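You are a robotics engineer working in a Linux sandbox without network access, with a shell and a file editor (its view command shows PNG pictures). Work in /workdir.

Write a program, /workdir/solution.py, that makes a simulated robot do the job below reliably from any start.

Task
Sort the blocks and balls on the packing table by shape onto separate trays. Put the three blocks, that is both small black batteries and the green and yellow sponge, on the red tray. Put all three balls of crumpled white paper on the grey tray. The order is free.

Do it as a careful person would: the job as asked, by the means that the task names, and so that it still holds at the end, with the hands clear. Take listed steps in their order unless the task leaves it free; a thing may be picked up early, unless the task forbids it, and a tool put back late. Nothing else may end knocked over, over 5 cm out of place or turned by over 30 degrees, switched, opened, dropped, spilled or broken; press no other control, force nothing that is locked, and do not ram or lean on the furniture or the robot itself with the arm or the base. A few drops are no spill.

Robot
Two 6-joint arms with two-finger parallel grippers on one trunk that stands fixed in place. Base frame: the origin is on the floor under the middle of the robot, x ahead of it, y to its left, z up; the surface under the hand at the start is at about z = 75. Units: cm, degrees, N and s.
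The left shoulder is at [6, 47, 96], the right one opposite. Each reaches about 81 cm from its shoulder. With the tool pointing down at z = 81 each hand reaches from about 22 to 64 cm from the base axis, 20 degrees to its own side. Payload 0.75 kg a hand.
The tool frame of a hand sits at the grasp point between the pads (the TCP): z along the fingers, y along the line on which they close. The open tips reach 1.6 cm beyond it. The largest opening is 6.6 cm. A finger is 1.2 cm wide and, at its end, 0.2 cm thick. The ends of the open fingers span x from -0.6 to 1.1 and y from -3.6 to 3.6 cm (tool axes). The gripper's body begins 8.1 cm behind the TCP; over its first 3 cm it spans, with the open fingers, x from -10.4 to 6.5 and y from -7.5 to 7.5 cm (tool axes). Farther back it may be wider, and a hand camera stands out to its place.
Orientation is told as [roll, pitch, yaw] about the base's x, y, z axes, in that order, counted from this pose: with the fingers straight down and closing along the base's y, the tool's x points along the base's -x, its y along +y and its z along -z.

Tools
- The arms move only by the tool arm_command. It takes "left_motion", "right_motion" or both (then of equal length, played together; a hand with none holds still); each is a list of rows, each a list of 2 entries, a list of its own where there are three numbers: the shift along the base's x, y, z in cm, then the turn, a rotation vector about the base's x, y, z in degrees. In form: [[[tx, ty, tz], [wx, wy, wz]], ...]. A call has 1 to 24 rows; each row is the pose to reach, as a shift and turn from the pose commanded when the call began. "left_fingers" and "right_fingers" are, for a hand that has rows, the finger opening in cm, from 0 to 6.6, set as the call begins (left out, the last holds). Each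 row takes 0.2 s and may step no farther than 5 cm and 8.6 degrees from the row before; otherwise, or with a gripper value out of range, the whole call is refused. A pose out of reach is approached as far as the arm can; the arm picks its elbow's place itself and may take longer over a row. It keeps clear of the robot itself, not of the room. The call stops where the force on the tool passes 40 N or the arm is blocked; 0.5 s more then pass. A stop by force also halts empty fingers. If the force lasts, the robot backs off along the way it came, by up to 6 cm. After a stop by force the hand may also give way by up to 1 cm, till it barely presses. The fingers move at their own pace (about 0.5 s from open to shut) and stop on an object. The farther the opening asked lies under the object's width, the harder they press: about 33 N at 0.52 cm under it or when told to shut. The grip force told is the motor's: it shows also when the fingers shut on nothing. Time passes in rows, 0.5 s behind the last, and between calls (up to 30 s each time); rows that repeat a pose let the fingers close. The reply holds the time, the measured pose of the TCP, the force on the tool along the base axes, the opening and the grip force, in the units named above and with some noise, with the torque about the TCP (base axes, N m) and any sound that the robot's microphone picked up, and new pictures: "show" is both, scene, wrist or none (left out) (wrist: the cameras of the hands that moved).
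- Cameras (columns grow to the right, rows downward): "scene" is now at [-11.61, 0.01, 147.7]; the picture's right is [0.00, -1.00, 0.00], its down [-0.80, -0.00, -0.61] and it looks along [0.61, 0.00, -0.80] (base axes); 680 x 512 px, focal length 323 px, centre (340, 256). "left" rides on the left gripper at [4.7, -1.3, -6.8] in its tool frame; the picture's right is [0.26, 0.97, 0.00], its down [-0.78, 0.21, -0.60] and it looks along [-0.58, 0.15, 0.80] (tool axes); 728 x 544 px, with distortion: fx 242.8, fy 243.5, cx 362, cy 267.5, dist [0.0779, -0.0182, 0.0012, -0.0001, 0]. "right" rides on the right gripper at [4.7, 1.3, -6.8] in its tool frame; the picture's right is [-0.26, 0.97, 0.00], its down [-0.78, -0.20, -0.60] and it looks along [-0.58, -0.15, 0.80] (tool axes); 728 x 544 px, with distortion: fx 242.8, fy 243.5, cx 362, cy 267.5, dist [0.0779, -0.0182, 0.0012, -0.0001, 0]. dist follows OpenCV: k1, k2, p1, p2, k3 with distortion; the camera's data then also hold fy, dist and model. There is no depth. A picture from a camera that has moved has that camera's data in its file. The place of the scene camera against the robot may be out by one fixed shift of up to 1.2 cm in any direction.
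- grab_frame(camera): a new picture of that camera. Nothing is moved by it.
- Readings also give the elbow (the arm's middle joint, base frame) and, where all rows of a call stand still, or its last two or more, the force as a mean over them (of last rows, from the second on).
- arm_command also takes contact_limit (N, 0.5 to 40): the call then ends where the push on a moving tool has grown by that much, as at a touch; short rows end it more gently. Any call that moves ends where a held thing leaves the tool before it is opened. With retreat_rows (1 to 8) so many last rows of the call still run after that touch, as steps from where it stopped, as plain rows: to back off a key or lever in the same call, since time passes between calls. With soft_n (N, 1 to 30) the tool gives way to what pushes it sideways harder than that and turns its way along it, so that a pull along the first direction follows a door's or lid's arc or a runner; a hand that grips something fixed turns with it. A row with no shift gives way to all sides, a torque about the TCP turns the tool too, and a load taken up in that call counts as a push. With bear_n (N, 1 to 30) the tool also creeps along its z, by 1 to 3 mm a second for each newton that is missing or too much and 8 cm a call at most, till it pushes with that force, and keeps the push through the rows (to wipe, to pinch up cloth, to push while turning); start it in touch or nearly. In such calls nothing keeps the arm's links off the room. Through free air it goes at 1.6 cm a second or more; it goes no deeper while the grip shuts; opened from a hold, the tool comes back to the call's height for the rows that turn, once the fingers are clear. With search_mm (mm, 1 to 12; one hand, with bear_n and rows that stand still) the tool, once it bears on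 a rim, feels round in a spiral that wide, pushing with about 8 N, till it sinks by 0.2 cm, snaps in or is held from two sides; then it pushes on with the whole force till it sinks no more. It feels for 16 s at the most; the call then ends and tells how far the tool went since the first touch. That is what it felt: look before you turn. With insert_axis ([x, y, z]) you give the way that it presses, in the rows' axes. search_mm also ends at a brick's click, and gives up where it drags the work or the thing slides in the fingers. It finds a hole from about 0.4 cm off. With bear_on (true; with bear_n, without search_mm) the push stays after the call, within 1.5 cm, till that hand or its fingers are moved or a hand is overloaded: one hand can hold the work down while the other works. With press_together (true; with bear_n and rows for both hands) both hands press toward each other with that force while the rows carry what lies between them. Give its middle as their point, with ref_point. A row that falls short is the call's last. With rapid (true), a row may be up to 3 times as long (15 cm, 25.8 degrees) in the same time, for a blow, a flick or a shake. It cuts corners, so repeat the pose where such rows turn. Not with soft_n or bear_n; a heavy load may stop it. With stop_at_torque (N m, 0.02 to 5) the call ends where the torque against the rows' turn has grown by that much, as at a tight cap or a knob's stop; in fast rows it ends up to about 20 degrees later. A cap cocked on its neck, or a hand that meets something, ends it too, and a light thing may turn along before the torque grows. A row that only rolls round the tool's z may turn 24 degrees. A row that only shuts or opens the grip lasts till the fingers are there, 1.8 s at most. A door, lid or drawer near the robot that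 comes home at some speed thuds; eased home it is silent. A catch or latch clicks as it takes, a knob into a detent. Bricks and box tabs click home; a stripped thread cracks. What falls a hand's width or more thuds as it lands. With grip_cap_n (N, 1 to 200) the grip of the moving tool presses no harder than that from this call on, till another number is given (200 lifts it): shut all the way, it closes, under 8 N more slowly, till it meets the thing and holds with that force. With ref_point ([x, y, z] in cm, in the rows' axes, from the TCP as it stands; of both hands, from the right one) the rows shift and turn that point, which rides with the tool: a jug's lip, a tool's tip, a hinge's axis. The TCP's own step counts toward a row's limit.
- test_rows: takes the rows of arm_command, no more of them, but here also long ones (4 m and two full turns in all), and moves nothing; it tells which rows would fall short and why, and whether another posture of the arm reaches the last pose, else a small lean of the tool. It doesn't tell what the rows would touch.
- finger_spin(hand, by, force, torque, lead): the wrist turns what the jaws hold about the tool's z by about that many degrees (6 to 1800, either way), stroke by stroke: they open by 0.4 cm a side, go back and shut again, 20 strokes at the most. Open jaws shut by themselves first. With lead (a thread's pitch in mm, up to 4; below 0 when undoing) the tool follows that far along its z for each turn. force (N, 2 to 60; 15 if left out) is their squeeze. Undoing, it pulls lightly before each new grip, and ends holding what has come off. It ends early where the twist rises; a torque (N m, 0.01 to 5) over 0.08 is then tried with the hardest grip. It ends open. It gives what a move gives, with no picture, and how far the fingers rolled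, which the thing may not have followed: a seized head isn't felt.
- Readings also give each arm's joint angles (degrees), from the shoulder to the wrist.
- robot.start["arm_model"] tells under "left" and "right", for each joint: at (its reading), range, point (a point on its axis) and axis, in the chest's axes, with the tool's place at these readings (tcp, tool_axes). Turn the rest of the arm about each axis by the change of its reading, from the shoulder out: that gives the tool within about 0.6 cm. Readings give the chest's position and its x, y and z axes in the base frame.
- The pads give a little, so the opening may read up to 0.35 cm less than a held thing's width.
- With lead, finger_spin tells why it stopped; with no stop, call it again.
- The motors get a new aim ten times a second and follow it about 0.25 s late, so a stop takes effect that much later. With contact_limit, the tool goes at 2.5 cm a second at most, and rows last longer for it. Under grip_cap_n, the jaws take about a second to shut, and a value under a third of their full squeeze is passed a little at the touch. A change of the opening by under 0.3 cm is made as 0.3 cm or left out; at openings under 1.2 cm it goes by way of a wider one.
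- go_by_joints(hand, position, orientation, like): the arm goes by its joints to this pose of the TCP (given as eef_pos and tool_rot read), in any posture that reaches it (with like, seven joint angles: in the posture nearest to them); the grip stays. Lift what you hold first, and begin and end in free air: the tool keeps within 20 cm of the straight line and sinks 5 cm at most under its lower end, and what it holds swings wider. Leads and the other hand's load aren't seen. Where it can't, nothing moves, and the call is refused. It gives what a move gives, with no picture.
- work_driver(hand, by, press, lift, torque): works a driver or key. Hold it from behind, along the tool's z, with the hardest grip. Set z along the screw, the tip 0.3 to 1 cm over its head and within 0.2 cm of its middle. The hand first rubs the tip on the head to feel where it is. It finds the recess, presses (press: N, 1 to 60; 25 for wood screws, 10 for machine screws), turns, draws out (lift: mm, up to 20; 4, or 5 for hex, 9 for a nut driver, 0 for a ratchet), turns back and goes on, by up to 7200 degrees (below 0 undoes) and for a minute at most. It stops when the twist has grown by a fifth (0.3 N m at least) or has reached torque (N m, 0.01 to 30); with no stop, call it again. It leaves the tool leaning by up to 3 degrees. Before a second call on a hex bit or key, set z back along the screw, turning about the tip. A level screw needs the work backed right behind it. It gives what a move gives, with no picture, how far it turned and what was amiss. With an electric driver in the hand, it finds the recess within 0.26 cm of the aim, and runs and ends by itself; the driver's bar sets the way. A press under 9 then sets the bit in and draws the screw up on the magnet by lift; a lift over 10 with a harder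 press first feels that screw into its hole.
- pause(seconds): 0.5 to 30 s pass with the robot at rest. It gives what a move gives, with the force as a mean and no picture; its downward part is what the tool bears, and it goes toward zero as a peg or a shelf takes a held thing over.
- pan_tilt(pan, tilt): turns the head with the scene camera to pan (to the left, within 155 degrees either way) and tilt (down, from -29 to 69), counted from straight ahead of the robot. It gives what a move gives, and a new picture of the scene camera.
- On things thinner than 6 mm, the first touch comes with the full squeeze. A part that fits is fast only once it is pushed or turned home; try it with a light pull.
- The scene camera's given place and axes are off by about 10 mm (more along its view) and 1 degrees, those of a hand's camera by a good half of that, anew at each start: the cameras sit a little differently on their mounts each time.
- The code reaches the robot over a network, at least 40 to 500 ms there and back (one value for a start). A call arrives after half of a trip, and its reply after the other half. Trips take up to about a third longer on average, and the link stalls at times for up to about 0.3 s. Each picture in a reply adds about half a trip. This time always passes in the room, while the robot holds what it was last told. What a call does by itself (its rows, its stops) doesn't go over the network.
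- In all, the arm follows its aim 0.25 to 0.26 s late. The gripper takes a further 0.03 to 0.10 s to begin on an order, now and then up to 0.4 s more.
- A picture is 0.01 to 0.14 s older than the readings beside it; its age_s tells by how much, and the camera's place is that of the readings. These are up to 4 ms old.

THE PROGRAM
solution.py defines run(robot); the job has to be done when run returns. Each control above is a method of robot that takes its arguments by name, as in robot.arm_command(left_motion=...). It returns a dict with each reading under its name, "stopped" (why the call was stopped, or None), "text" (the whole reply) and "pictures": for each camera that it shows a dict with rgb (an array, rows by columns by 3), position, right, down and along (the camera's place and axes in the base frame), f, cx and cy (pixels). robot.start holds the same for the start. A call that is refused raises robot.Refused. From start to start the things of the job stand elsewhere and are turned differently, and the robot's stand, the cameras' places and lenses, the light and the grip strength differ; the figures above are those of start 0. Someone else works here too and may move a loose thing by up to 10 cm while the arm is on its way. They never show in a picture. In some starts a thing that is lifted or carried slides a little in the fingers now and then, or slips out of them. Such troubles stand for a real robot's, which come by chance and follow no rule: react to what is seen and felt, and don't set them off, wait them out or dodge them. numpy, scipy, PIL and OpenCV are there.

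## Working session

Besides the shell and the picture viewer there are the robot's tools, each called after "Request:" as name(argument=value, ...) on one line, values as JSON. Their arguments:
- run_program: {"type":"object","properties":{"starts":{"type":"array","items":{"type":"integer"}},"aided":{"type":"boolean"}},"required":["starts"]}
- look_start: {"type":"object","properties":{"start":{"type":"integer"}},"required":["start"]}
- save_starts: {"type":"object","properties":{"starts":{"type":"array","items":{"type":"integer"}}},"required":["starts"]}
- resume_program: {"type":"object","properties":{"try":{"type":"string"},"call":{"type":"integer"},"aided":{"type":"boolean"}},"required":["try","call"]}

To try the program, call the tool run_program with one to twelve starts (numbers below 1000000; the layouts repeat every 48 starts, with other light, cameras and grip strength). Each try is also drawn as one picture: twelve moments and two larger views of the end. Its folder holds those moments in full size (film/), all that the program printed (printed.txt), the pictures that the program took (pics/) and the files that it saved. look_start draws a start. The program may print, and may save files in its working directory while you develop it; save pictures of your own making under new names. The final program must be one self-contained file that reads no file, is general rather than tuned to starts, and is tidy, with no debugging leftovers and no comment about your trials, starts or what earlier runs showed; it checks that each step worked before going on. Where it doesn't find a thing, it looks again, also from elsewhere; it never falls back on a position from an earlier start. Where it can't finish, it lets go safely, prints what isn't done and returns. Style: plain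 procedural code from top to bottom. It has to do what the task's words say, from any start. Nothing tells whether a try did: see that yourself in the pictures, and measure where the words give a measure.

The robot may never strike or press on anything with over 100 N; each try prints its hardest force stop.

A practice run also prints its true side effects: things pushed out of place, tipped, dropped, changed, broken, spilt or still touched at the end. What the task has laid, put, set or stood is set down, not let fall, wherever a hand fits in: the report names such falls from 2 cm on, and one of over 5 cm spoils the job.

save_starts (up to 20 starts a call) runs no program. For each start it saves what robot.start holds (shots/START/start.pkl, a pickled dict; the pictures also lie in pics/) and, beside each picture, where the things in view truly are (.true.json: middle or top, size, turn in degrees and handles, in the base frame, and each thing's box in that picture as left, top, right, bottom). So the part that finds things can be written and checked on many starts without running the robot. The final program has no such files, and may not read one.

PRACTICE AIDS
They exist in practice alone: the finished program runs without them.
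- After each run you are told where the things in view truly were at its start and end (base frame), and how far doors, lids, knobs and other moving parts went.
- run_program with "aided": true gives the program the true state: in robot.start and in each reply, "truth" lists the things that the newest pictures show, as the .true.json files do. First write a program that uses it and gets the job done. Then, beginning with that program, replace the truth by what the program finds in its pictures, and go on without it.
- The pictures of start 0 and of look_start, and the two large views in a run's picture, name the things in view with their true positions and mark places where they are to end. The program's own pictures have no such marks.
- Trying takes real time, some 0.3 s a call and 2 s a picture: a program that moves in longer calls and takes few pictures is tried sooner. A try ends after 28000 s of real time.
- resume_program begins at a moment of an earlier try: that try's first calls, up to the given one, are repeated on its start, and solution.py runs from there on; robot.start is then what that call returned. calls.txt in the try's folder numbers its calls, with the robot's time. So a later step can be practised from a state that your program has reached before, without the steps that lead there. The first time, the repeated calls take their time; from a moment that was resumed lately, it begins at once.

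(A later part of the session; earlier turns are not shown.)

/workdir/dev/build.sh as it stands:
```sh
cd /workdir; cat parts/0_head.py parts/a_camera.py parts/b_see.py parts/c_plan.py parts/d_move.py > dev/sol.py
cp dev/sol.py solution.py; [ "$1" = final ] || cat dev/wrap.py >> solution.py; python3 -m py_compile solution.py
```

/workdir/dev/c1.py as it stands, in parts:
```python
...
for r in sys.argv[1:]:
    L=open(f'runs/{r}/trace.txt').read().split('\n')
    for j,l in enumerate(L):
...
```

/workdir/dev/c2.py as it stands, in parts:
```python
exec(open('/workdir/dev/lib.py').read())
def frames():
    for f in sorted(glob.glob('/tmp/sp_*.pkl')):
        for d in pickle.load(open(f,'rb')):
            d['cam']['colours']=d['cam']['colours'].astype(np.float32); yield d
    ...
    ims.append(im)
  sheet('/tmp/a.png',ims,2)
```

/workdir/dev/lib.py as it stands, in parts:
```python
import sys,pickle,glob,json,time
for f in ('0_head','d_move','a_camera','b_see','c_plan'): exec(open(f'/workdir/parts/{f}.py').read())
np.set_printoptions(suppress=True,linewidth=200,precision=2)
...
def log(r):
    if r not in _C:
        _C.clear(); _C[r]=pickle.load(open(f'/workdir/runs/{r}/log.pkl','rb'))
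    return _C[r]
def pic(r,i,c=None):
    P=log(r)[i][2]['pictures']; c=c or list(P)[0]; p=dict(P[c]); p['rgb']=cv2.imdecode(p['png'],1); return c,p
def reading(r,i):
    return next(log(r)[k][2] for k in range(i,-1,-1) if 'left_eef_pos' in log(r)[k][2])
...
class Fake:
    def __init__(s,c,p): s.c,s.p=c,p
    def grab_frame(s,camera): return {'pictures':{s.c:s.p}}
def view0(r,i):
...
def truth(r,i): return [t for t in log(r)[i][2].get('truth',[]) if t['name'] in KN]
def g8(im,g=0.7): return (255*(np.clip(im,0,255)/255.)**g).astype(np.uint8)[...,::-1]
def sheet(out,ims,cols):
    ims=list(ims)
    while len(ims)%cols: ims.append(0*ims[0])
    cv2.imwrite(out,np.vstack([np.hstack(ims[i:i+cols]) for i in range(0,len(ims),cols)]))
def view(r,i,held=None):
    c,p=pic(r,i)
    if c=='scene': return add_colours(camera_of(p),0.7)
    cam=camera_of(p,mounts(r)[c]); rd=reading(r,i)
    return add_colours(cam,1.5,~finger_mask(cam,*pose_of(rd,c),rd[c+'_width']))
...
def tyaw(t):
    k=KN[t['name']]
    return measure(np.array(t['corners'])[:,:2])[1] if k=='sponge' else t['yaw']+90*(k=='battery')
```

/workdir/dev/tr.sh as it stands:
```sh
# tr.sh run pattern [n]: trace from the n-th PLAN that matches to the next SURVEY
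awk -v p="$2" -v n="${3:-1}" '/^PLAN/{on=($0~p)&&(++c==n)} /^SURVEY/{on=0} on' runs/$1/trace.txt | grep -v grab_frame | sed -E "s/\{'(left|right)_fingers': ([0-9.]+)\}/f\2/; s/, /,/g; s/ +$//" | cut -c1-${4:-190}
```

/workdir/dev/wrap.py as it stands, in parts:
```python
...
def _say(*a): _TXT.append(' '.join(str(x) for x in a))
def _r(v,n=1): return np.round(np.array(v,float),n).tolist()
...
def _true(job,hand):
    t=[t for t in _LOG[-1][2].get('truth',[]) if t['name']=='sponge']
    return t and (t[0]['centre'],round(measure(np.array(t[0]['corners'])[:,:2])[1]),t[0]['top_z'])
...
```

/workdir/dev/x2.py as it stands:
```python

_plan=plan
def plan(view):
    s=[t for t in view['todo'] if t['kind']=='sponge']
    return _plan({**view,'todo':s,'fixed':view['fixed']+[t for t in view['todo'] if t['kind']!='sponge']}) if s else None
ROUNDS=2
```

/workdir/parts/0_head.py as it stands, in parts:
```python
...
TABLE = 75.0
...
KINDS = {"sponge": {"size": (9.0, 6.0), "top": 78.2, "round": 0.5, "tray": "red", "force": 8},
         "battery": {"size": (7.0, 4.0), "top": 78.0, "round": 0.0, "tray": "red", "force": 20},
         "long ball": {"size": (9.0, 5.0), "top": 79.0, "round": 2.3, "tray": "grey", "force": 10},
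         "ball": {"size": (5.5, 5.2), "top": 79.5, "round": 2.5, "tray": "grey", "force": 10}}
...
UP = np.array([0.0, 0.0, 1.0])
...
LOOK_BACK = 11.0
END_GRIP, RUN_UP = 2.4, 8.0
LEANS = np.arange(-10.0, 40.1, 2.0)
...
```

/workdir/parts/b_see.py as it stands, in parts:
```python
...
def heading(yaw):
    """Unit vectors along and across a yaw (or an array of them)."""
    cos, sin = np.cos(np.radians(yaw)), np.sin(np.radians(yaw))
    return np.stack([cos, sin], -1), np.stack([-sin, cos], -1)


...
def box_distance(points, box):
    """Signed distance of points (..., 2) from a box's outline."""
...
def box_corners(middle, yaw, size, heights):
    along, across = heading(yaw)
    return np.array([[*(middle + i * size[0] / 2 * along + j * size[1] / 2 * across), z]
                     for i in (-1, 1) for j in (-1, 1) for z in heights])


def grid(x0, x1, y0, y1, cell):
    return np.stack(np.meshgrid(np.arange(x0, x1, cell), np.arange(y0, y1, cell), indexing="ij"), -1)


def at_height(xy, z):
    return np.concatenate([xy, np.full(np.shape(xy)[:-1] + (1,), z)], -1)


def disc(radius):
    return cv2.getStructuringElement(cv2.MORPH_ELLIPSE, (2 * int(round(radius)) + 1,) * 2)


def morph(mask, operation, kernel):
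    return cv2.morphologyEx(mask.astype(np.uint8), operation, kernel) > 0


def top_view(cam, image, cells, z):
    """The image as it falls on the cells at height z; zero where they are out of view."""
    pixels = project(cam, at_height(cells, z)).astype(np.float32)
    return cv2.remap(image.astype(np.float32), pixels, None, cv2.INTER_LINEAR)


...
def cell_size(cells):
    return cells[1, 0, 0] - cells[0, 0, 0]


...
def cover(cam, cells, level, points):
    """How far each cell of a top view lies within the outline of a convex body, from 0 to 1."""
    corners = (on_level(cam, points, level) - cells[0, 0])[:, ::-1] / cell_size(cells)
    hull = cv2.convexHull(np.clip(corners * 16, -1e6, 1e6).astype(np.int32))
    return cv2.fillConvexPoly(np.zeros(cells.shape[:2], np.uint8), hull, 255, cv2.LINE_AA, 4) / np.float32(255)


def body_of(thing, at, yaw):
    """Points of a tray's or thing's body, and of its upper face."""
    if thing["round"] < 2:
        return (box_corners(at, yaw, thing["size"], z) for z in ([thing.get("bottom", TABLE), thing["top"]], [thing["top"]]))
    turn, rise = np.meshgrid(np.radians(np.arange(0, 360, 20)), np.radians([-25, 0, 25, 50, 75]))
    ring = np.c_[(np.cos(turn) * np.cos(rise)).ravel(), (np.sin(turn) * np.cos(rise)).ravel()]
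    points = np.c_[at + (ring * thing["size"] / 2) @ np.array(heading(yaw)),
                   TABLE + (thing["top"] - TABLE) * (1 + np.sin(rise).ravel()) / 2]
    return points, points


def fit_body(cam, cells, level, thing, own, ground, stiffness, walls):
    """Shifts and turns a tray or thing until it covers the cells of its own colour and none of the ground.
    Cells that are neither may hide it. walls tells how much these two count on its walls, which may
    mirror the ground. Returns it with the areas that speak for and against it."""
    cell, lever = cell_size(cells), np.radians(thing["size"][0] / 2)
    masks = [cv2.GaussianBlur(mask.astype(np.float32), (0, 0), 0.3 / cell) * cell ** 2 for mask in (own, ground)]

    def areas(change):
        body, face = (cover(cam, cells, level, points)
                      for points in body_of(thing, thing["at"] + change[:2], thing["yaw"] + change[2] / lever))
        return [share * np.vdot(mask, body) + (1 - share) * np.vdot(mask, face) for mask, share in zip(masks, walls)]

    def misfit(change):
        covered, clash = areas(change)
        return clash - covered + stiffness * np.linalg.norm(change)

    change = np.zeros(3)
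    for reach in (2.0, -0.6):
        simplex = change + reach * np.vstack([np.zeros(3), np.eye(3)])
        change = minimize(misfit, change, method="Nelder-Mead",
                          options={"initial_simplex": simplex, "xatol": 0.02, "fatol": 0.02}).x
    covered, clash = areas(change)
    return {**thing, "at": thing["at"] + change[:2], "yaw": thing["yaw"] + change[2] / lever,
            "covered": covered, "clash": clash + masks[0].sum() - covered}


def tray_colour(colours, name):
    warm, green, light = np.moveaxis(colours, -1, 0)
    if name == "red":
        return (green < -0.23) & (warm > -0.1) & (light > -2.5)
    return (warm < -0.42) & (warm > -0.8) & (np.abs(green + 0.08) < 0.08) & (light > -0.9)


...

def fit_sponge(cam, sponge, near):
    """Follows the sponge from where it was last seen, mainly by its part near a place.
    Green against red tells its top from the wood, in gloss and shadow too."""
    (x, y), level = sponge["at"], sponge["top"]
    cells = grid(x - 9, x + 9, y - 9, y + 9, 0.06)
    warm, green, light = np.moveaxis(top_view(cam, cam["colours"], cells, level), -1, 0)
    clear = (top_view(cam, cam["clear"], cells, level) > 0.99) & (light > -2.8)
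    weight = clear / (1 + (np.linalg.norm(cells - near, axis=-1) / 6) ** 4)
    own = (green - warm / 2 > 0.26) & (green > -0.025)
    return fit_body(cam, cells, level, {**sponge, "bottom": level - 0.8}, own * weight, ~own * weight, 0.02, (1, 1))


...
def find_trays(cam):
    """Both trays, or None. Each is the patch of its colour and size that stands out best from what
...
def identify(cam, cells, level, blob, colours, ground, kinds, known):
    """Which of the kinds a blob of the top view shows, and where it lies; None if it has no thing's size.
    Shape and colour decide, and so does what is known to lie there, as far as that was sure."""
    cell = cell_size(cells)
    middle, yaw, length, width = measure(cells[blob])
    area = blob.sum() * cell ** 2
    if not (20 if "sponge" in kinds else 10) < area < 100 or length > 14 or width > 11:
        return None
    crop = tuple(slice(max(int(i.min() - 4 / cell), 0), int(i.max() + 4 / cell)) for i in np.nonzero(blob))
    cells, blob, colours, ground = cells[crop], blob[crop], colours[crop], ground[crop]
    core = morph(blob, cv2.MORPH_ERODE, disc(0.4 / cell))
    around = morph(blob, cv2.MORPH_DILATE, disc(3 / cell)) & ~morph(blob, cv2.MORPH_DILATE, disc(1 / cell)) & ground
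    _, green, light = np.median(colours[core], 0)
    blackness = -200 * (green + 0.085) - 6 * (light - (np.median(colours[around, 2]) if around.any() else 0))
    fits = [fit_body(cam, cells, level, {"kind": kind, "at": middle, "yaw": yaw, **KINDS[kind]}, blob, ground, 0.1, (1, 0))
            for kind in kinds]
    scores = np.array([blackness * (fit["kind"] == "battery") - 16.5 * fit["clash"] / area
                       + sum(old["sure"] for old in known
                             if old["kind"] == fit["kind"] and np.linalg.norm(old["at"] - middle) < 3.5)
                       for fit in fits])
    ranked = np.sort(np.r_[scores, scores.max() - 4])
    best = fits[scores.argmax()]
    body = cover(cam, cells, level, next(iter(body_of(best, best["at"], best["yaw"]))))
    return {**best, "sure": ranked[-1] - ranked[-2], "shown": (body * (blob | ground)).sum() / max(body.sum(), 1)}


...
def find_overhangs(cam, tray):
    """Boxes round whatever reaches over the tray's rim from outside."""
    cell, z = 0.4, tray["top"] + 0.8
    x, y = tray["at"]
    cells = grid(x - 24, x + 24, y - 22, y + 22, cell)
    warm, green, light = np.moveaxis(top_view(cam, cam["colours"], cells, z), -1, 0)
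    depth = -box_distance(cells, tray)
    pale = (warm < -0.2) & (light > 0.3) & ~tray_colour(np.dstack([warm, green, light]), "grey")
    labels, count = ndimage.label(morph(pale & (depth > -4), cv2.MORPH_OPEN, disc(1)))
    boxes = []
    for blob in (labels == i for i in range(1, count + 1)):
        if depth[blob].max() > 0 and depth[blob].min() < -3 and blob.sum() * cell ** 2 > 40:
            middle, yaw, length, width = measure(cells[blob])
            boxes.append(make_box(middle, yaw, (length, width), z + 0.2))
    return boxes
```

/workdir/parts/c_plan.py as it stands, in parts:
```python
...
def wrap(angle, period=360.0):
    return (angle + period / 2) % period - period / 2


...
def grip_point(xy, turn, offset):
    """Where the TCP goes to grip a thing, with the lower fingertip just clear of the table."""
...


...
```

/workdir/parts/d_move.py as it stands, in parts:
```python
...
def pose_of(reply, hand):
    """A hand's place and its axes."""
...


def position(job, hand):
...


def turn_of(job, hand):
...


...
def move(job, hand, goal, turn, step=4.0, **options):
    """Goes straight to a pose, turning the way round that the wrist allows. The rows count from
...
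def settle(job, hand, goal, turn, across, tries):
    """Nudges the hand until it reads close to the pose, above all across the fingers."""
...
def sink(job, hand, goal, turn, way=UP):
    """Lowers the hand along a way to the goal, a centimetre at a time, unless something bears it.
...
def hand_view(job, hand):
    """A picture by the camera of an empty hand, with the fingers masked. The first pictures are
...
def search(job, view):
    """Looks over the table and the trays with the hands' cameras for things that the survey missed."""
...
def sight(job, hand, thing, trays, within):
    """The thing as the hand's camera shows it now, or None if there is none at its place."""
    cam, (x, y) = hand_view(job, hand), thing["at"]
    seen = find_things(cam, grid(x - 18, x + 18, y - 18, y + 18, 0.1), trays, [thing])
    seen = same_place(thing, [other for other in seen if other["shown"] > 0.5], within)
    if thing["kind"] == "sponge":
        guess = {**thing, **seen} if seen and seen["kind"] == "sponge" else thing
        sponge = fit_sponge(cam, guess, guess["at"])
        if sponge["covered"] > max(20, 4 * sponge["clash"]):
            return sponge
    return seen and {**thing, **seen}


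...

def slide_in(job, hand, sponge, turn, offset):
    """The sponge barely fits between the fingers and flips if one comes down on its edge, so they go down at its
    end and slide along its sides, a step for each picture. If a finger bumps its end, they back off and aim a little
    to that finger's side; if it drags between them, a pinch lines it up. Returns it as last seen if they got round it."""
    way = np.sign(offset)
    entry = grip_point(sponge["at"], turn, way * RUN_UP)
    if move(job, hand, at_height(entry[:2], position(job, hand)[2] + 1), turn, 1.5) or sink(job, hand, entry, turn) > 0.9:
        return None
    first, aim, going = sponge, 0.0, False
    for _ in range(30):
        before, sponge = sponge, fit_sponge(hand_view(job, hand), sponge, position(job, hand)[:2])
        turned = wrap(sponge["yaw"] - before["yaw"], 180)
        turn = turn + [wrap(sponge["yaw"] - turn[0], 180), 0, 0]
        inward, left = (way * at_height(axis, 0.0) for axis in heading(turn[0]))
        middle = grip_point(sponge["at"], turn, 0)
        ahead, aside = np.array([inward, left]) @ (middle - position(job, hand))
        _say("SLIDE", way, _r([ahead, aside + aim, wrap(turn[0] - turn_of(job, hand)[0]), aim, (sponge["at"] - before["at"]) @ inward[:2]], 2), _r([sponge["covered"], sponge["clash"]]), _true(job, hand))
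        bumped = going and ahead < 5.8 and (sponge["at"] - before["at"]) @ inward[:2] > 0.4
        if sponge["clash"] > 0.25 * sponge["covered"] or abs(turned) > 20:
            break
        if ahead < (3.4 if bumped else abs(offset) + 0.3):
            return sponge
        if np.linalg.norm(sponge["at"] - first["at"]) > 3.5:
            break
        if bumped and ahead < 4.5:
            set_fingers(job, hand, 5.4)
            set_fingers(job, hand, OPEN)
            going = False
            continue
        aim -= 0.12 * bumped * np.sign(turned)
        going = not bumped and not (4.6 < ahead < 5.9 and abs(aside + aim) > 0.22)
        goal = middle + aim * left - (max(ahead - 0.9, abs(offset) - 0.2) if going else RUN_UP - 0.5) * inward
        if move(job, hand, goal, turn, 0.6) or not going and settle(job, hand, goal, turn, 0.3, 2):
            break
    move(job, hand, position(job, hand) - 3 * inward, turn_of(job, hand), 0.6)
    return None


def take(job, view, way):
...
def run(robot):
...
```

```bash
cd /workdir && python3 - <<'EOF'
s=open('parts/b_see.py').read()
a=s.index('def fit_body('); b=s.index('def tray_colour(')
s=s[:a]+'''def fit_body(cam, cells, level, thing, own, ground, stiffness, walls, afloat=False):
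    """Shifts and turns a tray or thing, and if afloat also lifts it, until it covers the cells of its own colour and
    none of the ground. Cells that are neither may hide it. walls tells how much these two count on its walls,
    which may mirror the ground. Returns it with the areas that speak for and against it."""
    cell, lever = cell_size(cells), np.radians(thing["size"][0] / 2)
    masks = [cv2.GaussianBlur(mask.astype(np.float32), (0, 0), 0.3 / cell) * cell ** 2 for mask in (own, ground)]

    def changed(change):
        return {**thing, "at": thing["at"] + change[:2], "yaw": thing["yaw"] + change[2] / lever,
                "top": thing["top"] + change[3:].sum()}

    def areas(change):
        body, face = (cover(cam, cells, level, points) for points in body_of(changed(change)))
        return [share * np.vdot(mask, body) + (1 - share) * np.vdot(mask, face) for mask, share in zip(masks, walls)]

    def misfit(change):
        covered, clash = areas(change)
        return clash - covered + stiffness * np.linalg.norm(change)

    change = np.zeros(3 + afloat)
    for reach in (2.0, -0.6):
        simplex = change + reach * np.eye(len(change) + 1, len(change), -1)
        change = minimize(misfit, change, method="Nelder-Mead",
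                          options={"initial_simplex": simplex, "xatol": 0.02, "fatol": 0.02}).x
    covered, clash = areas(change)
    return {**changed(change), "covered": covered, "clash": clash + masks[0].sum() - covered}


'''+s[b:]
s=s.replace('''def body_of(thing, at, yaw):
    """Points of a tray's or thing's body, and of its upper face."""
    if thing["round"] < 2:
        return (box_corners(at, yaw, thing["size"], z) for z in ([thing.get("bottom", TABLE), thing["top"]], [thing["top"]]))
''','''def body_of(thing):
    """Points of a tray's or thing's body, or of its upper layer if it has one, and of its upper face."""
    at, yaw, top = thing["at"], thing["yaw"], thing["top"]
    if thing["round"] < 2:
        return [box_corners(at, yaw, thing["size"], z) for z in ([top - thing.get("layer", top - TABLE), top], [top])]
''').replace('TABLE + (thing["top"] - TABLE) * (1','TABLE + (top - TABLE) * (1')
s=s.replace('next(iter(body_of(best, best["at"], best["yaw"])))','body_of(best)[0]')
s=s.replace('''def fit_sponge(cam, sponge, near):''','''def fit_sponge(cam, sponge, near, afloat=False):''').replace('''{**sponge, "bottom": level - 0.8}, own * weight, ~own * weight, 0.02, (1, 1))''','''{**sponge, "layer": 0.8}, own * weight, ~own * weight, 0.02, (1, 1), afloat)''')
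open('parts/b_see.py','w').write(s)
EOF
cat > dev/c4.py <<'EOF'
exec(open('/workdir/dev/lib.py').read())
import re
for r in sys.argv[1:]:
    L=open(f'runs/{r}/trace.txt').read().split('\n'); prev=None; out=[]
    for j,l in enumerate(L):
        if l.startswith('PLAN'): prev=None
        if not l.startswith('SLIDE'): continue
        k=next(k for k in range(j,0,-1) if 'grab_frame' in L[k]); i=int(L[k].split()[0][1:])
        t=[t for t in truth(r,i) if t['name']=='sponge']
        if not t: continue
        t=t[0]; way=float(l.split()[1]); a0=float(l.split('[')[1].split(',')[0]); at=np.array(t['centre'][:2]); moved=0 if prev is None else np.linalg.norm(at-prev); prev=at
        if not 3.3<a0<6.1: continue
        h=pic(r,i)[0]; tcp,ax=pose_of(reading(r,i),h); turn=turn_of({'reply':reading(r,i)},h); cam=view(r,i); o=[]
        f=dict(kind='sponge',at=at,yaw=tyaw(t),**KINDS['sponge'])
        for af in (False,True):
            f=fit_sponge(cam,f,tcp[:2],af); tn=turn+[wrap(f['yaw']-turn[0],180),0,0]
            o+=[*(way*np.array(heading(tn[0]))@(grip_point(f['at'],tn,0)-tcp)[:2]),tn[0]-turn[0],f['top']-tcp[2],f['clash']/f['covered']]
        print(r[2:].replace('_start','/'),i,f'{way*turn[1]:.0f}','HIT' if moved>0.15 else '   ',f'{o[0]:.1f} {o[1]:+.2f} {o[2]:+.0f} {o[4]:.2f} | {o[5]:.1f} {o[6]:+.2f} {o[7]:+.0f} h{o[8]:.1f} {o[9]:.2f}')
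EOF
python3 dev/c4.py 018_start10 019_start4 019_start9 > /tmp/o1.txt; awk '{k=$1; c[k]++; if(c[k]<=16)print}' /tmp/o1.txt
```

```text
8/10 235 20     6.1 -0.14 +1 0.19 | 5.1 +0.04 +3 h1.3 0.12
8/10 237 20     5.0 -0.13 +1 0.19 | 4.0 +0.15 +1 h1.3 0.10
8/10 239 20 HIT 4.4 -0.00 -1 0.19 | 3.4 +0.19 +1 h1.4 0.08
8/10 241 20 HIT 3.8 +0.12 -5 0.18 | 2.8 +0.17 -1 h1.3 0.08
8/10 250 20     5.6 -0.35 +1 0.17 | 4.8 -0.18 +2 h1.2 0.11
8/10 252 20 HIT 4.9 -0.29 +3 0.18 | 4.1 -0.06 +4 h1.2 0.10
8/10 254 20     4.3 -0.04 -1 0.18 | 3.3 +0.15 +2 h1.4 0.09
8/10 256 20 HIT 3.8 -0.01 +0 0.19 | 2.8 +0.20 +3 h1.4 0.08
8/10 265 20 HIT 5.5 -0.11 -2 0.20 | 4.4 +0.02 -0 h1.3 0.11
8/10 267 20     4.6 -0.16 +0 0.18 | 3.7 +0.05 +1 h1.3 0.09
8/10 269 20 HIT 4.2 -0.06 +2 0.19 | 3.1 +0.30 +3 h1.4 0.08
8/10 278 20     5.6 -0.22 +1 0.20 | 4.6 -0.01 +3 h1.3 0.11
8/10 280 20 HIT 4.9 -0.17 -1 0.20 | 3.9 +0.02 +1 h1.4 0.09
8/10 282 20     3.9 +0.06 -1 0.19 | 2.9 +0.26 +1 h1.4 0.08
9/4 162 22 HIT 5.2 -0.27 +1 0.13 | 5.0 -0.24 +1 h1.2 0.12
9/4 172 23     5.3 -0.26 +0 0.13 | 5.0 -0.21 +1 h1.3 0.12
9/4 182 22 HIT 5.2 -0.28 +1 0.13 | 5.0 -0.24 +1 h1.3 0.12
9/4 192 23 HIT 5.4 -0.27 +1 0.14 | 5.1 -0.25 +1 h1.3 0.13
9/4 202 22 HIT 5.3 -0.25 -0 0.13 | 5.0 -0.22 -0 h1.3 0.12
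9/4 211 22     5.7 -0.20 +1 0.14 | 5.5 -0.18 +1 h1.3 0.13
9/4 213 23 HIT 5.2 -0.33 +4 0.14 | 4.9 -0.25 +4 h1.3 0.12
9/4 222 22     5.3 -0.06 -1 0.14 | 5.0 -0.03 -1 h1.3 0.13
9/4 224 22     4.2 +0.01 -0 0.12 | 3.9 +0.07 -0 h1.0 0.10
9/4 280 -0     5.4 -0.07 +0 0.12 | 5.5 -0.09 +0 h0.6 0.12
9/4 282 -0 HIT 4.6 -0.24 +1 0.11 | 4.6 -0.25 +1 h0.7 0.11
9/4 288 -0     5.9 +0.30 +0 0.12 | 5.9 +0.29 +0 h0.9 0.12
9/4 290 0     5.1 +0.22 +0 0.12 | 5.1 +0.22 +0 h0.8 0.12
9/4 296 -0     5.6 -0.08 +0 0.12 | 5.6 -0.09 +0 h0.5 0.12
9/4 298 -0     4.6 -0.16 +0 0.11 | 4.6 -0.15 +0 h0.4 0.11
9/4 300 0 HIT 4.2 -0.03 +3 0.10 | 4.2 -0.03 +3 h0.5 0.10
9/9 167 22     5.6 +0.07 -1 0.11 | 5.6 +0.07 -1 h0.8 0.11
9/9 169 22 HIT 4.8 +0.43 -2 0.10 | 4.8 +0.42 -2 h0.7 0.10
9/9 175 22     6.1 +0.15 -1 0.11 | 6.1 +0.10 -1 h0.6 0.11
9/9 177 22     5.0 +0.44 -1 0.11 | 5.0 +0.46 -1 h0.5 0.11
9/9 184 22     6.1 +0.14 -1 0.12 | 6.2 +0.13 -1 h0.6 0.12
9/9 186 22     5.1 +0.36 -1 0.11 | 5.1 +0.37 -1 h0.6 0.11
9/9 193 22     5.9 +0.17 -1 0.11 | 6.0 +0.19 -1 h0.6 0.11
9/9 195 22     5.0 +0.25 -1 0.11 | 5.1 +0.24 -1 h0.6 0.11
9/9 197 22 HIT 4.3 +0.22 +0 0.10 | 4.4 +0.22 +0 h0.8 0.10
9/9 199 22 HIT 4.1 +0.19 +5 0.10 | 4.1 +0.20 +4 h0.8 0.10
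9/9 202 22     4.2 +0.16 +5 0.10 | 4.1 +0.19 +5 h0.9 0.10
9/9 204 22 HIT 4.3 +0.16 +4 0.10 | 4.2 +0.21 +4 h0.8 0.10
9/9 207 22     4.4 +0.15 +4 0.10 | 4.3 +0.20 +4 h0.8 0.10
9/9 209 22 HIT 4.5 +0.05 +3 0.11 | 4.3 +0.10 +4 h0.7 0.10
9/9 212 22     4.6 +0.12 +3 0.11 | 4.4 +0.16 +3 h0.7 0.10
9/9 214 22 HIT 4.3 +0.24 +3 0.10 | 4.1 +0.31 +2 h1.0 0.10
```

```bash
cd /workdir && cat > dev/v6.py <<'EOF'
exec(open('/workdir/dev/lib.py').read())
ims=[]
for a in sys.argv[2:]:
    r,i=a.split(':'); i=int(i); im=g8(pic(r,i)[1]['rgb'],0.5)[120:380,190:560]
    im=cv2.resize(im,None,fx=1.3,fy=1.3); cv2.putText(im,a,(5,15),0,.5,(255,255,255)); ims.append(im)
sheet('/tmp/a.png',ims,int(sys.argv[1]))
EOF
python3 dev/v6.py 3 019_start9:195 019_start9:197 019_start9:199 019_start9:202 019_start9:204 019_start9:209
```

```text
(no output)
```

View /tmp/a.png

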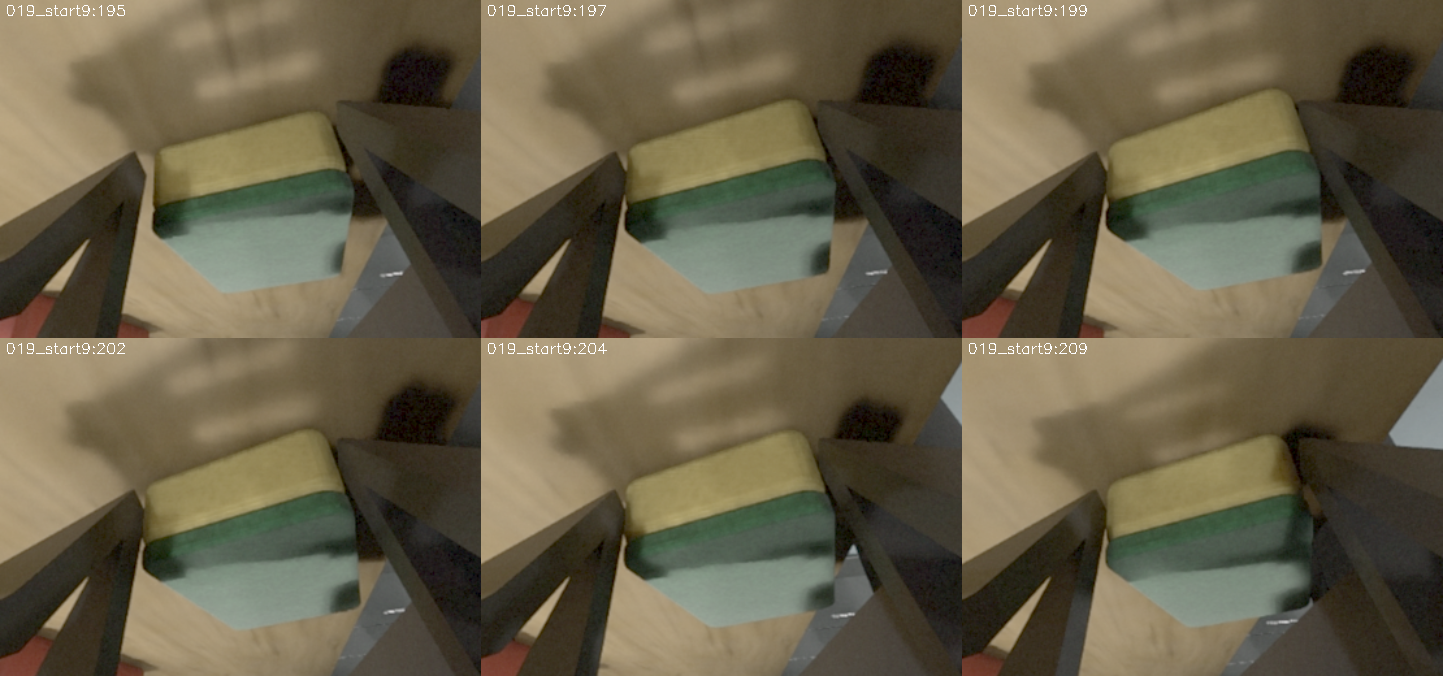

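```bash
cd /workdir && cat > dev/c3.py <<'EOF'
__name__='x'; exec(open('/workdir/dev/c2.py').read())
rng=np.random.default_rng(0); R=[]; o={}
for d in frames():
    sp=dict(kind='sponge',at=d['at'],yaw=d['yaw'],**KINDS['sponge']); near=lambda s:d['tcp'][:2] if d['mode']=='SLIDE' else s['at']
    f=fit_sponge(d['cam'],sp,near(sp),True); k=1 if d['mode']=='SLIDE' else 1.6
    g={**sp,'at':f['at']+rng.uniform(-1.5,1.5,2)*k,'yaw':f['yaw']+rng.uniform(-8,8)*k}; g=fit_sponge(d['cam'],g,near(g),True)
    ax=np.array(heading(d['turn'][0])); e=ax@(f['at']-d['at']); p=ax@(g['at']-f['at'])
    row=[d['turn'][1],*e,wrap(f['yaw']-d['yaw'],180),f['top'],f['covered'],f['clash']/max(f['covered'],1),*p,wrap(g['yaw']-f['yaw'],180),g['top']-f['top']]; R.append(row)
    o.setdefault(d['r'],[]).append(f"{'' if d['mode']=='SLIDE' else '*'}{f['top']-78.2:.1f}")
    if row[6]>0.2 or np.abs(p).max()>0.4 or abs(row[-2])>3: print(d['r'],d['i'],d['mode'],np.round(row,1))
R=np.array(R); print(len(R)); print(np.percentile(R,[0,5,50,95,100],axis=0))
for r in o: print(r,*o[r][:14])
EOF
python3 dev/c3.py
```

```text
017_start10 141 SLIDE [ 1.6  1.1 -0.8 88.7 77.  17.3  0.3 -0.1  0.  -0.   0.1]
017_start4 39 SLIDE [25.8 -0.1 -0.6  3.2 78.2 10.8  0.2 -0.7  0.1 -0.1  0.4]
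019_start30 264 SIGHT [25.6 -0.1 -0.6 -4.9 77.3 37.8  0.1 -3.1 -2.4 89.7  1.8]
019_start9 270 SLIDE [ 25.9  -0.6   0.1  -2.4  78.4  34.5   0.1  -3.1   2.3 -88.1   0.8]
242
[[ -1.7   -3.2   -1.75  -6.26  76.24   9.97   0.08  -3.15  -2.36 -88.14  -0.1 ]
 [ -0.2   -0.68  -0.71  -4.97  77.31  17.38   0.08  -0.1   -0.03  -0.4   -0.02]
 [ 21.9   -0.11  -0.03  -0.97  78.31  40.92   0.12  -0.     0.     0.02   0.  ]
 [ 39.7    0.38   0.48   3.16  79.05  53.9    0.15   0.09   0.02   0.52   0.05]
 [ 40.5    2.03   1.25  88.68  79.82  61.04   0.32   0.31   2.31  89.69   1.84]]
017_start10 *1.5 *0.9 0.4 0.4 0.4 0.4 0.4 0.4 0.3 0.4 *1.0 *0.1 0.4 0.5
017_start12 *0.9 *0.2 0.3 0.4 0.4
017_start2 *0.8 *0.4 0.2 0.2 0.2
017_start3 *0.4 *0.1 -0.1 0.1 0.1 0.1
017_start4 *-0.0 *-0.1 0.0 -0.0 0.1 *0.8 *0.2
017_start5 *0.0 *-0.1 0.1 0.2 0.2 -0.1
018_start10 *1.5 *0.9 *1.6 *0.9 *1.6 *0.9 *1.4 *0.8 *1.4 *0.8 0.5 0.6 0.4 0.5
018_start30 *0.7 *0.3 0.2 0.2 0.2 0.2 0.2 *-1.0 *-1.0 *-0.9 *-1.0 *-0.8 *-1.0 *-1.0
018_start39 *0.7 *0.3 -0.1 0.0 -0.1 0.0 0.0 *0.6 *0.4 0.2 0.2 0.3
018_start4 *-0.1 *-0.2 -0.3 -0.3 -0.2 *0.5 *0.1 -0.1 -0.0 -0.1 -0.0 *0.2 *-0.1 -0.2
019_start14 *0.6 *0.2 -0.1 0.0 0.0 0.0
019_start17 *1.2 *0.6 0.2 0.2 0.2 0.3 0.2 0.2 0.4 0.3
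019_start27 *0.7 *0.3 0.2 0.3 0.2 *0.2 *0.0 *0.3 *0.0 -0.1 *-0.1 *-0.0 *-0.3 *0.4
019_start30 *0.7 *0.4 0.3 0.3 0.3 0.3 *-0.8 *-0.9 *-0.8 *-0.7 *-0.8 *-1.0 *-0.7 *-0.8
019_start4 *0.5 *0.2 0.1 0.1 0.1 0.1 0.1 0.2 0.1 0.1 0.2 0.1 0.2 *0.4
019_start9 *0.6 *0.2 -0.0 -0.1 -0.0 -0.0 0.0 -0.0 0.0 0.1 0.1 *0.7 *0.2 0.1
```

```bash
cd /workdir && cat > dev/mv.py <<'EOF'
"""when did named things move"""
exec(open('/workdir/dev/lib.py').read())
r=sys.argv[1]; last={}
for i,(n,k,d) in enumerate(log(r)):
    for t in d.get('truth',[]):
        if any(a in t['name'] for a in sys.argv[2:]) and 'centre' in t and n in('grab_frame','start'):
            v=(t['centre'],t.get('yaw'),t.get('at'))
            if t['name'] not in last or np.linalg.norm(np.subtract(v[0],last[t['name']][0][0]))>0.15: print(i,t['name'],v,'prev seen',last.get(t['name'],(0,0))[1])
            last[t['name']]=(v,i)
EOF
python3 dev/mv.py 019_start14 'mailer box' sponge | grep -v -e lid -e right; sh dev/tr.sh 019_start14 sponge 1 150 | sed -n '1,/^TAKE/p' | grep -v SLIDE | tail -22; grep SURVEY runs/019_start14/trace.txt | sed -n 2p | cut -c1-200; grep ALIGN runs/019_start14/trace.txt
```

```text
0 sponge ([45.2, -38.4, 76.6], None, None) prev seen 0
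0 mailer box left flap ([60.7, -25.4, 80.8], None, None) prev seen 0
0 mailer box ([60.9, -39.2, 78.0], -88.0, None) prev seen 0
129 sponge ([45.7, -38.1, 76.6], None, None) prev seen 127
134 sponge ([46.5, -37.7, 76.6], None, None) prev seen 132
169 sponge ([56.4, -14.4, 77.0], None, None) prev seen 141
169 mailer box ([61.6, -40.3, 78.0], -85.0, None) prev seen 141
172 mailer box left flap ([60.7, -26.7, 80.4], None, None) prev seen 141
  #114 r 3 [0.3,0.3,-1.0]  -> [37.23,-38.17,80.88] [-1.0,7.0,0.0] F [6.0,2.0,3.0] w 6.55 0.0
  #115 r 3 [-0.1,-0.1,-1.0]  -> [37.03,-38.3,80.08] [-1.0,6.0,-0.0] F [-7.0,-1.0,4.0] w 6.55 0.0
  #116 r 3 [0.1,0.0,-1.0]  -> [37.12,-38.27,79.02] [-1.0,6.0,0.0] F [-8.0,-1.0,5.0] w 6.55 0.0
  #117 r 3 [-0.0,-0.0,-1.0]  -> [37.13,-38.3,78.1] [-1.0,6.0,0.0] F [-5.0,-1.0,6.0] w 6.55 0.1
  #118 r 2 [-0.0,0.0,-0.6]  -> [37.17,-38.3,77.52] [-1.0,6.0,0.0] F [-4.0,-2.0,6.0] w 6.55 0.0
SINK 0.02
  #120 r 2 [0.9,-0.4,-0.0]  -> [38.0,-38.72,77.45] [1.0,6.0,-0.0] F [-10.0,-2.0,3.0] w 6.55 0.0
  #122 r 2 [0.9,0.1,0.0]  -> [38.9,-38.57,77.54] [0.0,6.0,-0.0] F [-10.0,-2.0,4.0] w 6.55 0.1
  #124 r 2 [0.9,-0.0,-0.0]  -> [39.81,-38.61,77.43] [-0.0,6.0,0.0] F [-12.0,-2.0,4.0] w 6.55 0.1
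  #126 r 2 [0.9,0.1,0.1]  -> [40.62,-38.52,77.5] [-0.0,6.0,0.0] F [-11.0,-2.0,4.0] w 6.55 0.0
  #128 r 2 [0.9,0.1,-0.0]  -> [41.5,-38.43,77.4] [-1.0,6.0,-0.0] F [-11.0,-2.0,4.0] w 6.55 0.2
  #130 r 3 [0.0,0.0,0.0] f5.4 -> [41.55,-38.46,77.42] [-1.0,6.0,0.0] F [-10.0,-2.0,4.0] w 5.27 2.7
  #131 r 3 [0.0,0.0,0.0] f6.6 -> [41.57,-38.51,77.43] [-1.0,6.0,0.0] F [-9.0,-1.0,5.0] w 6.57 0.1
  #133 r 2 [0.9,0.1,0.1]  -> [42.35,-38.37,77.48] [4.0,6.0,-0.0] F [-12.0,-2.0,4.0] w 6.57 0.2
  #135 r 3 [0.0,0.0,0.0] f5.4 -> [42.36,-38.47,77.46] [3.0,6.0,-0.0] F [-10.0,-2.0,4.0] w 5.44 1.7
  #136 r 3 [0.0,0.0,0.0] f6.6 -> [42.35,-38.42,77.44] [3.0,6.0,0.0] F [1.0,2.0,-0.0] w 6.59 0.0
  #138 r 2 [0.9,0.2,0.1]  -> [43.25,-38.19,77.52] [8.0,6.0,-0.0] F [-12.0,-3.0,4.0] w 6.59 0.1
  #140 r 2 [0.9,0.2,-0.0]  -> [44.15,-37.96,77.54] [8.0,6.0,0.0] F [-12.0,-3.0,3.0] w 6.59 0.1
  #142 r 6 [0.0,0.0,0.0] {'grip_cap_n': 8,'right_fingers': 0.0} -> [44.29,-38.0,77.5] [8.0,6.0,0.0] F [-6.0,-2.0,4.0] w 4.2 5.7
  #143 r 6 [0.0,0.0,8.5]  -> [43.77,-38.11,84.51] [8.0,4.0,0.0] F [2.0,-1.0,-9.0] w 3.93 6.0
  #144 r 1 [0.0,0.0,1.5]  -> [43.88,-38.06,86.04] [8.0,4.0,0.0] F [1.0,-0.0,-10.0] w 3.91 6.4
TAKE ([44.29,-38.0,77.5],[8.0,6.0,0.0])
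SURVEY ({'red': [58.4, -13.7, 7.9], 'grey': [58.2, 11.6, -2.6]}, 9, 'todo', ['sponge[45.24, -38.83]y1 s4.0 v1.00 c83/9', 'long ball[26.02, 9.46]y18 s2.1 v0.99 c32/7', 'battery[28.4, -23.53]y53 s4.0 v0
ALIGN_SCENE (True, [0.51, -0.38])
```

```bash
cd /workdir && cat > dev/v7.py <<'EOF'
exec(open('/workdir/dev/lib.py').read())
ims=[]
for a in sys.argv[1:]:
    r,i=a.split(':'); cam=view(r,int(i)); tr=find_trays(cam); tray=tr['red']; x,y=tray['at']; cells=grid(x-24,x+24,y-22,y+22,0.1)
    im=g8(top_view(cam,cam['rgb'],cells,80.8)).copy(); C=top_view(cam,cam['colours'],cells,80.8); w,g,l=np.moveaxis(C,-1,0)
    pale=(w<-0.2)&(l>0.3)&~tray_colour(C,'grey')
    for m,c in ((pale,(0,255,0)),(box_distance(cells,tray)<0,(255,0,0))): cv2.drawContours(im,cv2.findContours(m.astype(np.uint8),cv2.RETR_LIST,cv2.CHAIN_APPROX_NONE)[0],-1,c,1)
    print(a,find_overhangs(cam,tray),C[240,60],C[240,100],C[200,110]); ims.append(im[::-1,::-1])
sheet('/tmp/a.png',ims,len(ims))
EOF
python3 dev/v7.py 019_start14:107 019_start17:112; for r in runs/01[789]*; do echo -n "$(basename $r): "; grep SURVEY $r/trace.txt | sed -E 's/.*\}, ([0-9]+), .todo.*/\1/' | tr '\n' ' '; echo; done
```

```text
019_start14:107 [] [-0.52 -0.06  1.13] [-0.5  -0.07  0.54] [-0.52 -0.06  1.07]
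019_start17:112 [] [-0.52 -0.06  1.04] [-0.5  -0.07  0.71] [ 0.19 -0.28 -0.29]
017_start10: 9 9 9 10 
017_start12: 9 9 9 
017_start2: 9 9 9 
017_start3: 9 9 9 
017_start4: 9 9 9 9 
017_start5: 9 9 9 
018_start10: 9 9 9 9 9 9 9 9 9 9 
018_start30: 9 9 9 9 9 9 9 9 9 9 9 9 10 
018_start39: 9 9 9 9 9 9 9 9 9 
018_start4: 9 9 9 9 9 9 9 9 9 9 
019_start14: 9 9 9 9 9 9 9 9 
019_start17: 9 9 9 9 9 9 9 9 9 9 
019_start27: 9 9 9 9 9 9 9 9 9 9 9 9 9 10 10 
019_start30: 9 9 9 9 9 9 9 9 9 9 9 9 9 9 
019_start4: 9 9 9 9 9 9 9 9 9 9 9 9 9 9 9 
019_start9: 9 9 9 9 9 9 9 9 9 
```

View /tmp/a.png

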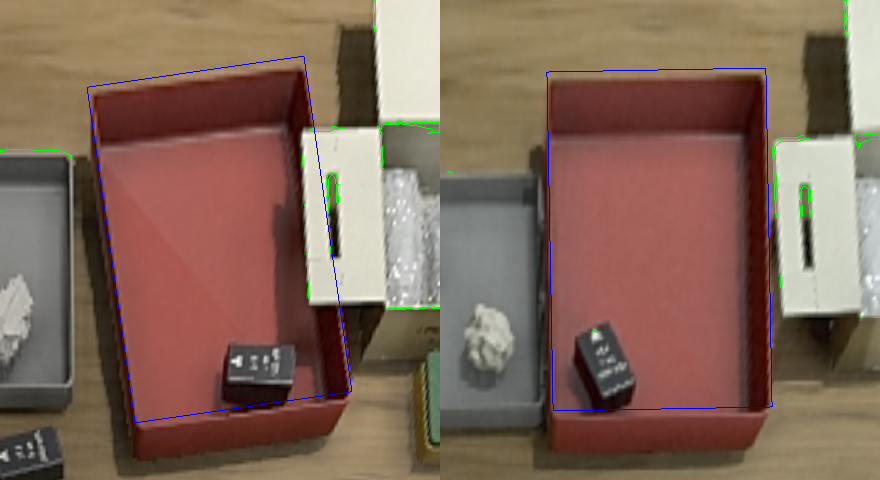

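```bash
cd /workdir && cat > dev/ed.py <<'EOF'
H,A,B,C,D=('/workdir/parts/'+x+'.py' for x in('0_head','a_camera','b_see','c_plan','d_move'))
def sub(f,a,b,n=1):
    s=open(f).read(); assert s.count(a)>=1,(f,a); open(f,'w').write(s.replace(a,b) if n==0 else s.replace(a,b,n))
def redef(f,name,text):
    import re
    s=open(f).read(); m=re.search(r'^def '+name+r'\(.*?(?=\n\n\n|\Z)',s,re.S|re.M); open(f,'w').write(s[:m.start()]+text.strip('\n')+s[m.end():])
EOF
python3 - <<'EOF'
exec(open('dev/ed.py').read())
sub(B,'''    warm, green, light = np.moveaxis(top_view(cam, cam["colours"], cells, z), -1, 0)
    depth = -box_distance(cells, tray)
    pale = (warm < -0.2) & (light > 0.3) & ~tray_colour(np.dstack([warm, green, light]), "grey")
    labels, count = ndimage.label(morph(pale & (depth > -4), cv2.MORPH_OPEN, disc(1)))''','''    warm, _, light = np.moveaxis(top_view(cam, cam["colours"], cells, z), -1, 0)
    depth = -box_distance(cells, tray)
    labels, count = ndimage.label(morph((warm < -0.2) & (light > 0.55) & (depth > -4), cv2.MORPH_OPEN, disc(1)))''')
sub(B,'depth[blob].max() > 0 and','depth[blob].max() > 0.8 and')
sub(B,'def fit_sponge(cam, sponge, near, afloat=False):','def fit_sponge(cam, sponge, near):')
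sub(B,'0.02, (1, 1), afloat)','0.02, (1, 1), afloat=True)')
sub(B,'''    """Follows the sponge from where it was last seen, mainly by its part near a place.
    Green against red tells its top from the wood, in gloss and shadow too."""''','''    """Follows the sponge from where it was last seen, mainly by its part near a place. Its apparent size tells
    its height against the hand. Green against red tells its top from the wood, in gloss and shadow too."""''')
sub(D,'''        guess = {**thing, **seen} if seen and seen["kind"] == "sponge" else thing
        sponge = fit_sponge(cam, guess, guess["at"])
''','''        guesses = [thing] + ([{**thing, **seen}] if seen and seen["kind"] == "sponge" else [])
        sponge = min((fit_sponge(cam, guess, guess["at"]) for guess in guesses), key=lambda fit: fit["clash"] - fit["covered"])
''')
redef(D,'slide_in','''
def slide_in(job, hand, sponge, turn, offset):
    """The sponge barely fits between the fingers and flips if one comes down on its edge, so they go down at its
    end and slide along its sides, a step for each picture. If they drift off its line or bump its end, they back
    off and allow for that in the next run. Returns the sponge as last seen if they got round it."""
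    def grip_place(offset):
        return grip_point(sponge["at"], turn, offset) + np.clip(sponge["top"] - KINDS["sponge"]["top"], -0.6, 0.7) * UP

    way = np.sign(offset)
    entry = grip_place(way * RUN_UP)
    if move(job, hand, at_height(entry[:2], position(job, hand)[2] + 1), turn, 1.5) or sink(job, hand, entry, turn) > 0.9:
        return None
    first, aim, lead, going = sponge, 0.0, 0.0, False
    for _ in range(40):
        before, sponge = sponge, fit_sponge(hand_view(job, hand), sponge, position(job, hand)[:2])
        turned = wrap(sponge["yaw"] - before["yaw"], 180)
        turn = turn + [wrap(sponge["yaw"] - turn[0], 180), 0, 0]
        inward, left = (way * at_height(axis, 0.0) for axis in heading(turn[0]))
        ahead, aside = np.array([inward, left]) @ (grip_place(0) + aim * left - position(job, hand))
        _say("SLIDE", way, _r([ahead, aside, wrap(turn[0] - turn_of(job, hand)[0]), aim, lead, (sponge["at"] - before["at"]) @ inward[:2], sponge["top"] - position(job, hand)[2]], 2), _r([sponge["covered"], sponge["clash"]]), _true(job, hand))
        bumped = going and ahead < 5.8 and (sponge["at"] - before["at"]) @ inward[:2] > 0.35
        drifted = going and not bumped and 4.6 < ahead < 5.7 and abs(aside) > 0.22
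        if sponge["clash"] > 0.3 * sponge["covered"] or abs(turned) > 20:
            break
        if ahead < (SHALLOW_GRIP if bumped else abs(offset) + 0.3):
            return sponge
        if np.linalg.norm(sponge["at"] - first["at"]) > 3.5:
            break
        aim -= 0.1 * bumped * np.sign(turned)
        lead += 0.6 * aside * drifted
        going = not bumped and not drifted
        goal = grip_place(way * (max(ahead - 0.75, abs(offset) - 0.2) if going else RUN_UP - 0.5))
        goal += (aim + lead * (ahead > 5 or not going)) * left
        if move(job, hand, goal, turn, 0.6) or not going and settle(job, hand, goal, turn, 0.3, 2):
            break
    move(job, hand, position(job, hand) - 3 * inward, turn_of(job, hand), 0.6)
    return None
''')
sub(H,'END_GRIP, RUN_UP = 2.4, 8.0','END_GRIP, SHALLOW_GRIP, RUN_UP = 2.4, 4.3, 8.0')
EOF
cat > dev/t5.py <<'EOF'
exec(open('/workdir/dev/lib.py').read())
for r in sorted(glob.glob('runs/01[4-9]*')):
    r=r[5:]; ii=[i for i,(n,k,d) in enumerate(log(r)) if n=='grab_frame' and 'scene' in d['pictures']]; o=[]
    for i in (ii[0],ii[-1]):
        cam=view(r,i); o+=[(np.round(b['at']).tolist(),np.round(b['size']).tolist()) for b in find_overhangs(cam,find_trays(cam)['red'])]
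    if o: print(r,o)
EOF
python3 dev/t5.py; python3 - <<'EOF'
import json
for s in range(48):
    T={t['name']:t for t in json.load(open(f'/workdir/shots/{s}/pics/000_scene.true.json'))['things'] if 'top' in t or 'flap' in t['name']}
    r=T['red tray']; f=T.get('mailer box left flap')
    if abs(r['yaw']+90)>0.5 or (f and abs(f['centre'][1]-r['top'][1]+15.4)>0.3): print(s,r['top'],r['yaw'],f and f['centre'],end='; ')
EOF
```

```text
014_start5 [([59.0, -20.0], [16.0, 6.0]), ([59.0, -20.0], [16.0, 6.0])]
014_start6 [([56.0, -27.0], [17.0, 6.0]), ([55.0, -27.0], [17.0, 6.0])]
016_start5 [([59.0, -20.0], [16.0, 6.0]), ([59.0, -20.0], [17.0, 6.0])]
017_start5 [([59.0, -20.0], [16.0, 6.0]), ([59.0, -20.0], [16.0, 6.0])]
019_start14 [([60.0, -25.0], [18.0, 7.0]), ([60.0, -26.0], [17.0, 6.0])]
5 [64.3, -6.7, 75.3] -93.0 [60.7, -20.4, 80.8]; 6 [64.6, -13.0, 75.3] -93.0 [55.7, -25.4, 80.8]; 14 [58.5, -13.4, 75.3] 98.0 [60.7, -25.4, 80.8]; 15 [67.9, -13.5, 75.3] -80.0 None; 19 [61.3, -8.6, 75.3] 94.0 None; 34 [60.9, -18.7, 75.3] 80.0 [60.7, -30.4, 80.8]; 37 [53.6, -21.1, 75.3] 89.0 [60.7, -30.4, 80.8]; 38 [70.1, -13.2, 75.3] -86.0 [65.7, -25.4, 80.8]; 40 [55.1, -12.5, 75.3] 85.0 [55.7, -25.4, 80.8]; 42 [56.1, -18.3, 75.3] -97.0 [60.7, -30.4, 80.8]; 44 [66.3, -12.7, 75.3] 91.0 [65.7, -25.4, 80.8]; 45 [62.0, -9.5, 75.3] -86.0 [60.7, -20.4, 80.8]; 46 [64.7, -11.3, 75.3] -90.0 [65.7, -25.4, 80.8]; 
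```

```bash
cd /workdir && sh dev/build.sh && cat dev/x2.py >> solution.py && echo 'END_GRIP=3.95' >> solution.py
```

```text
(no output)
```

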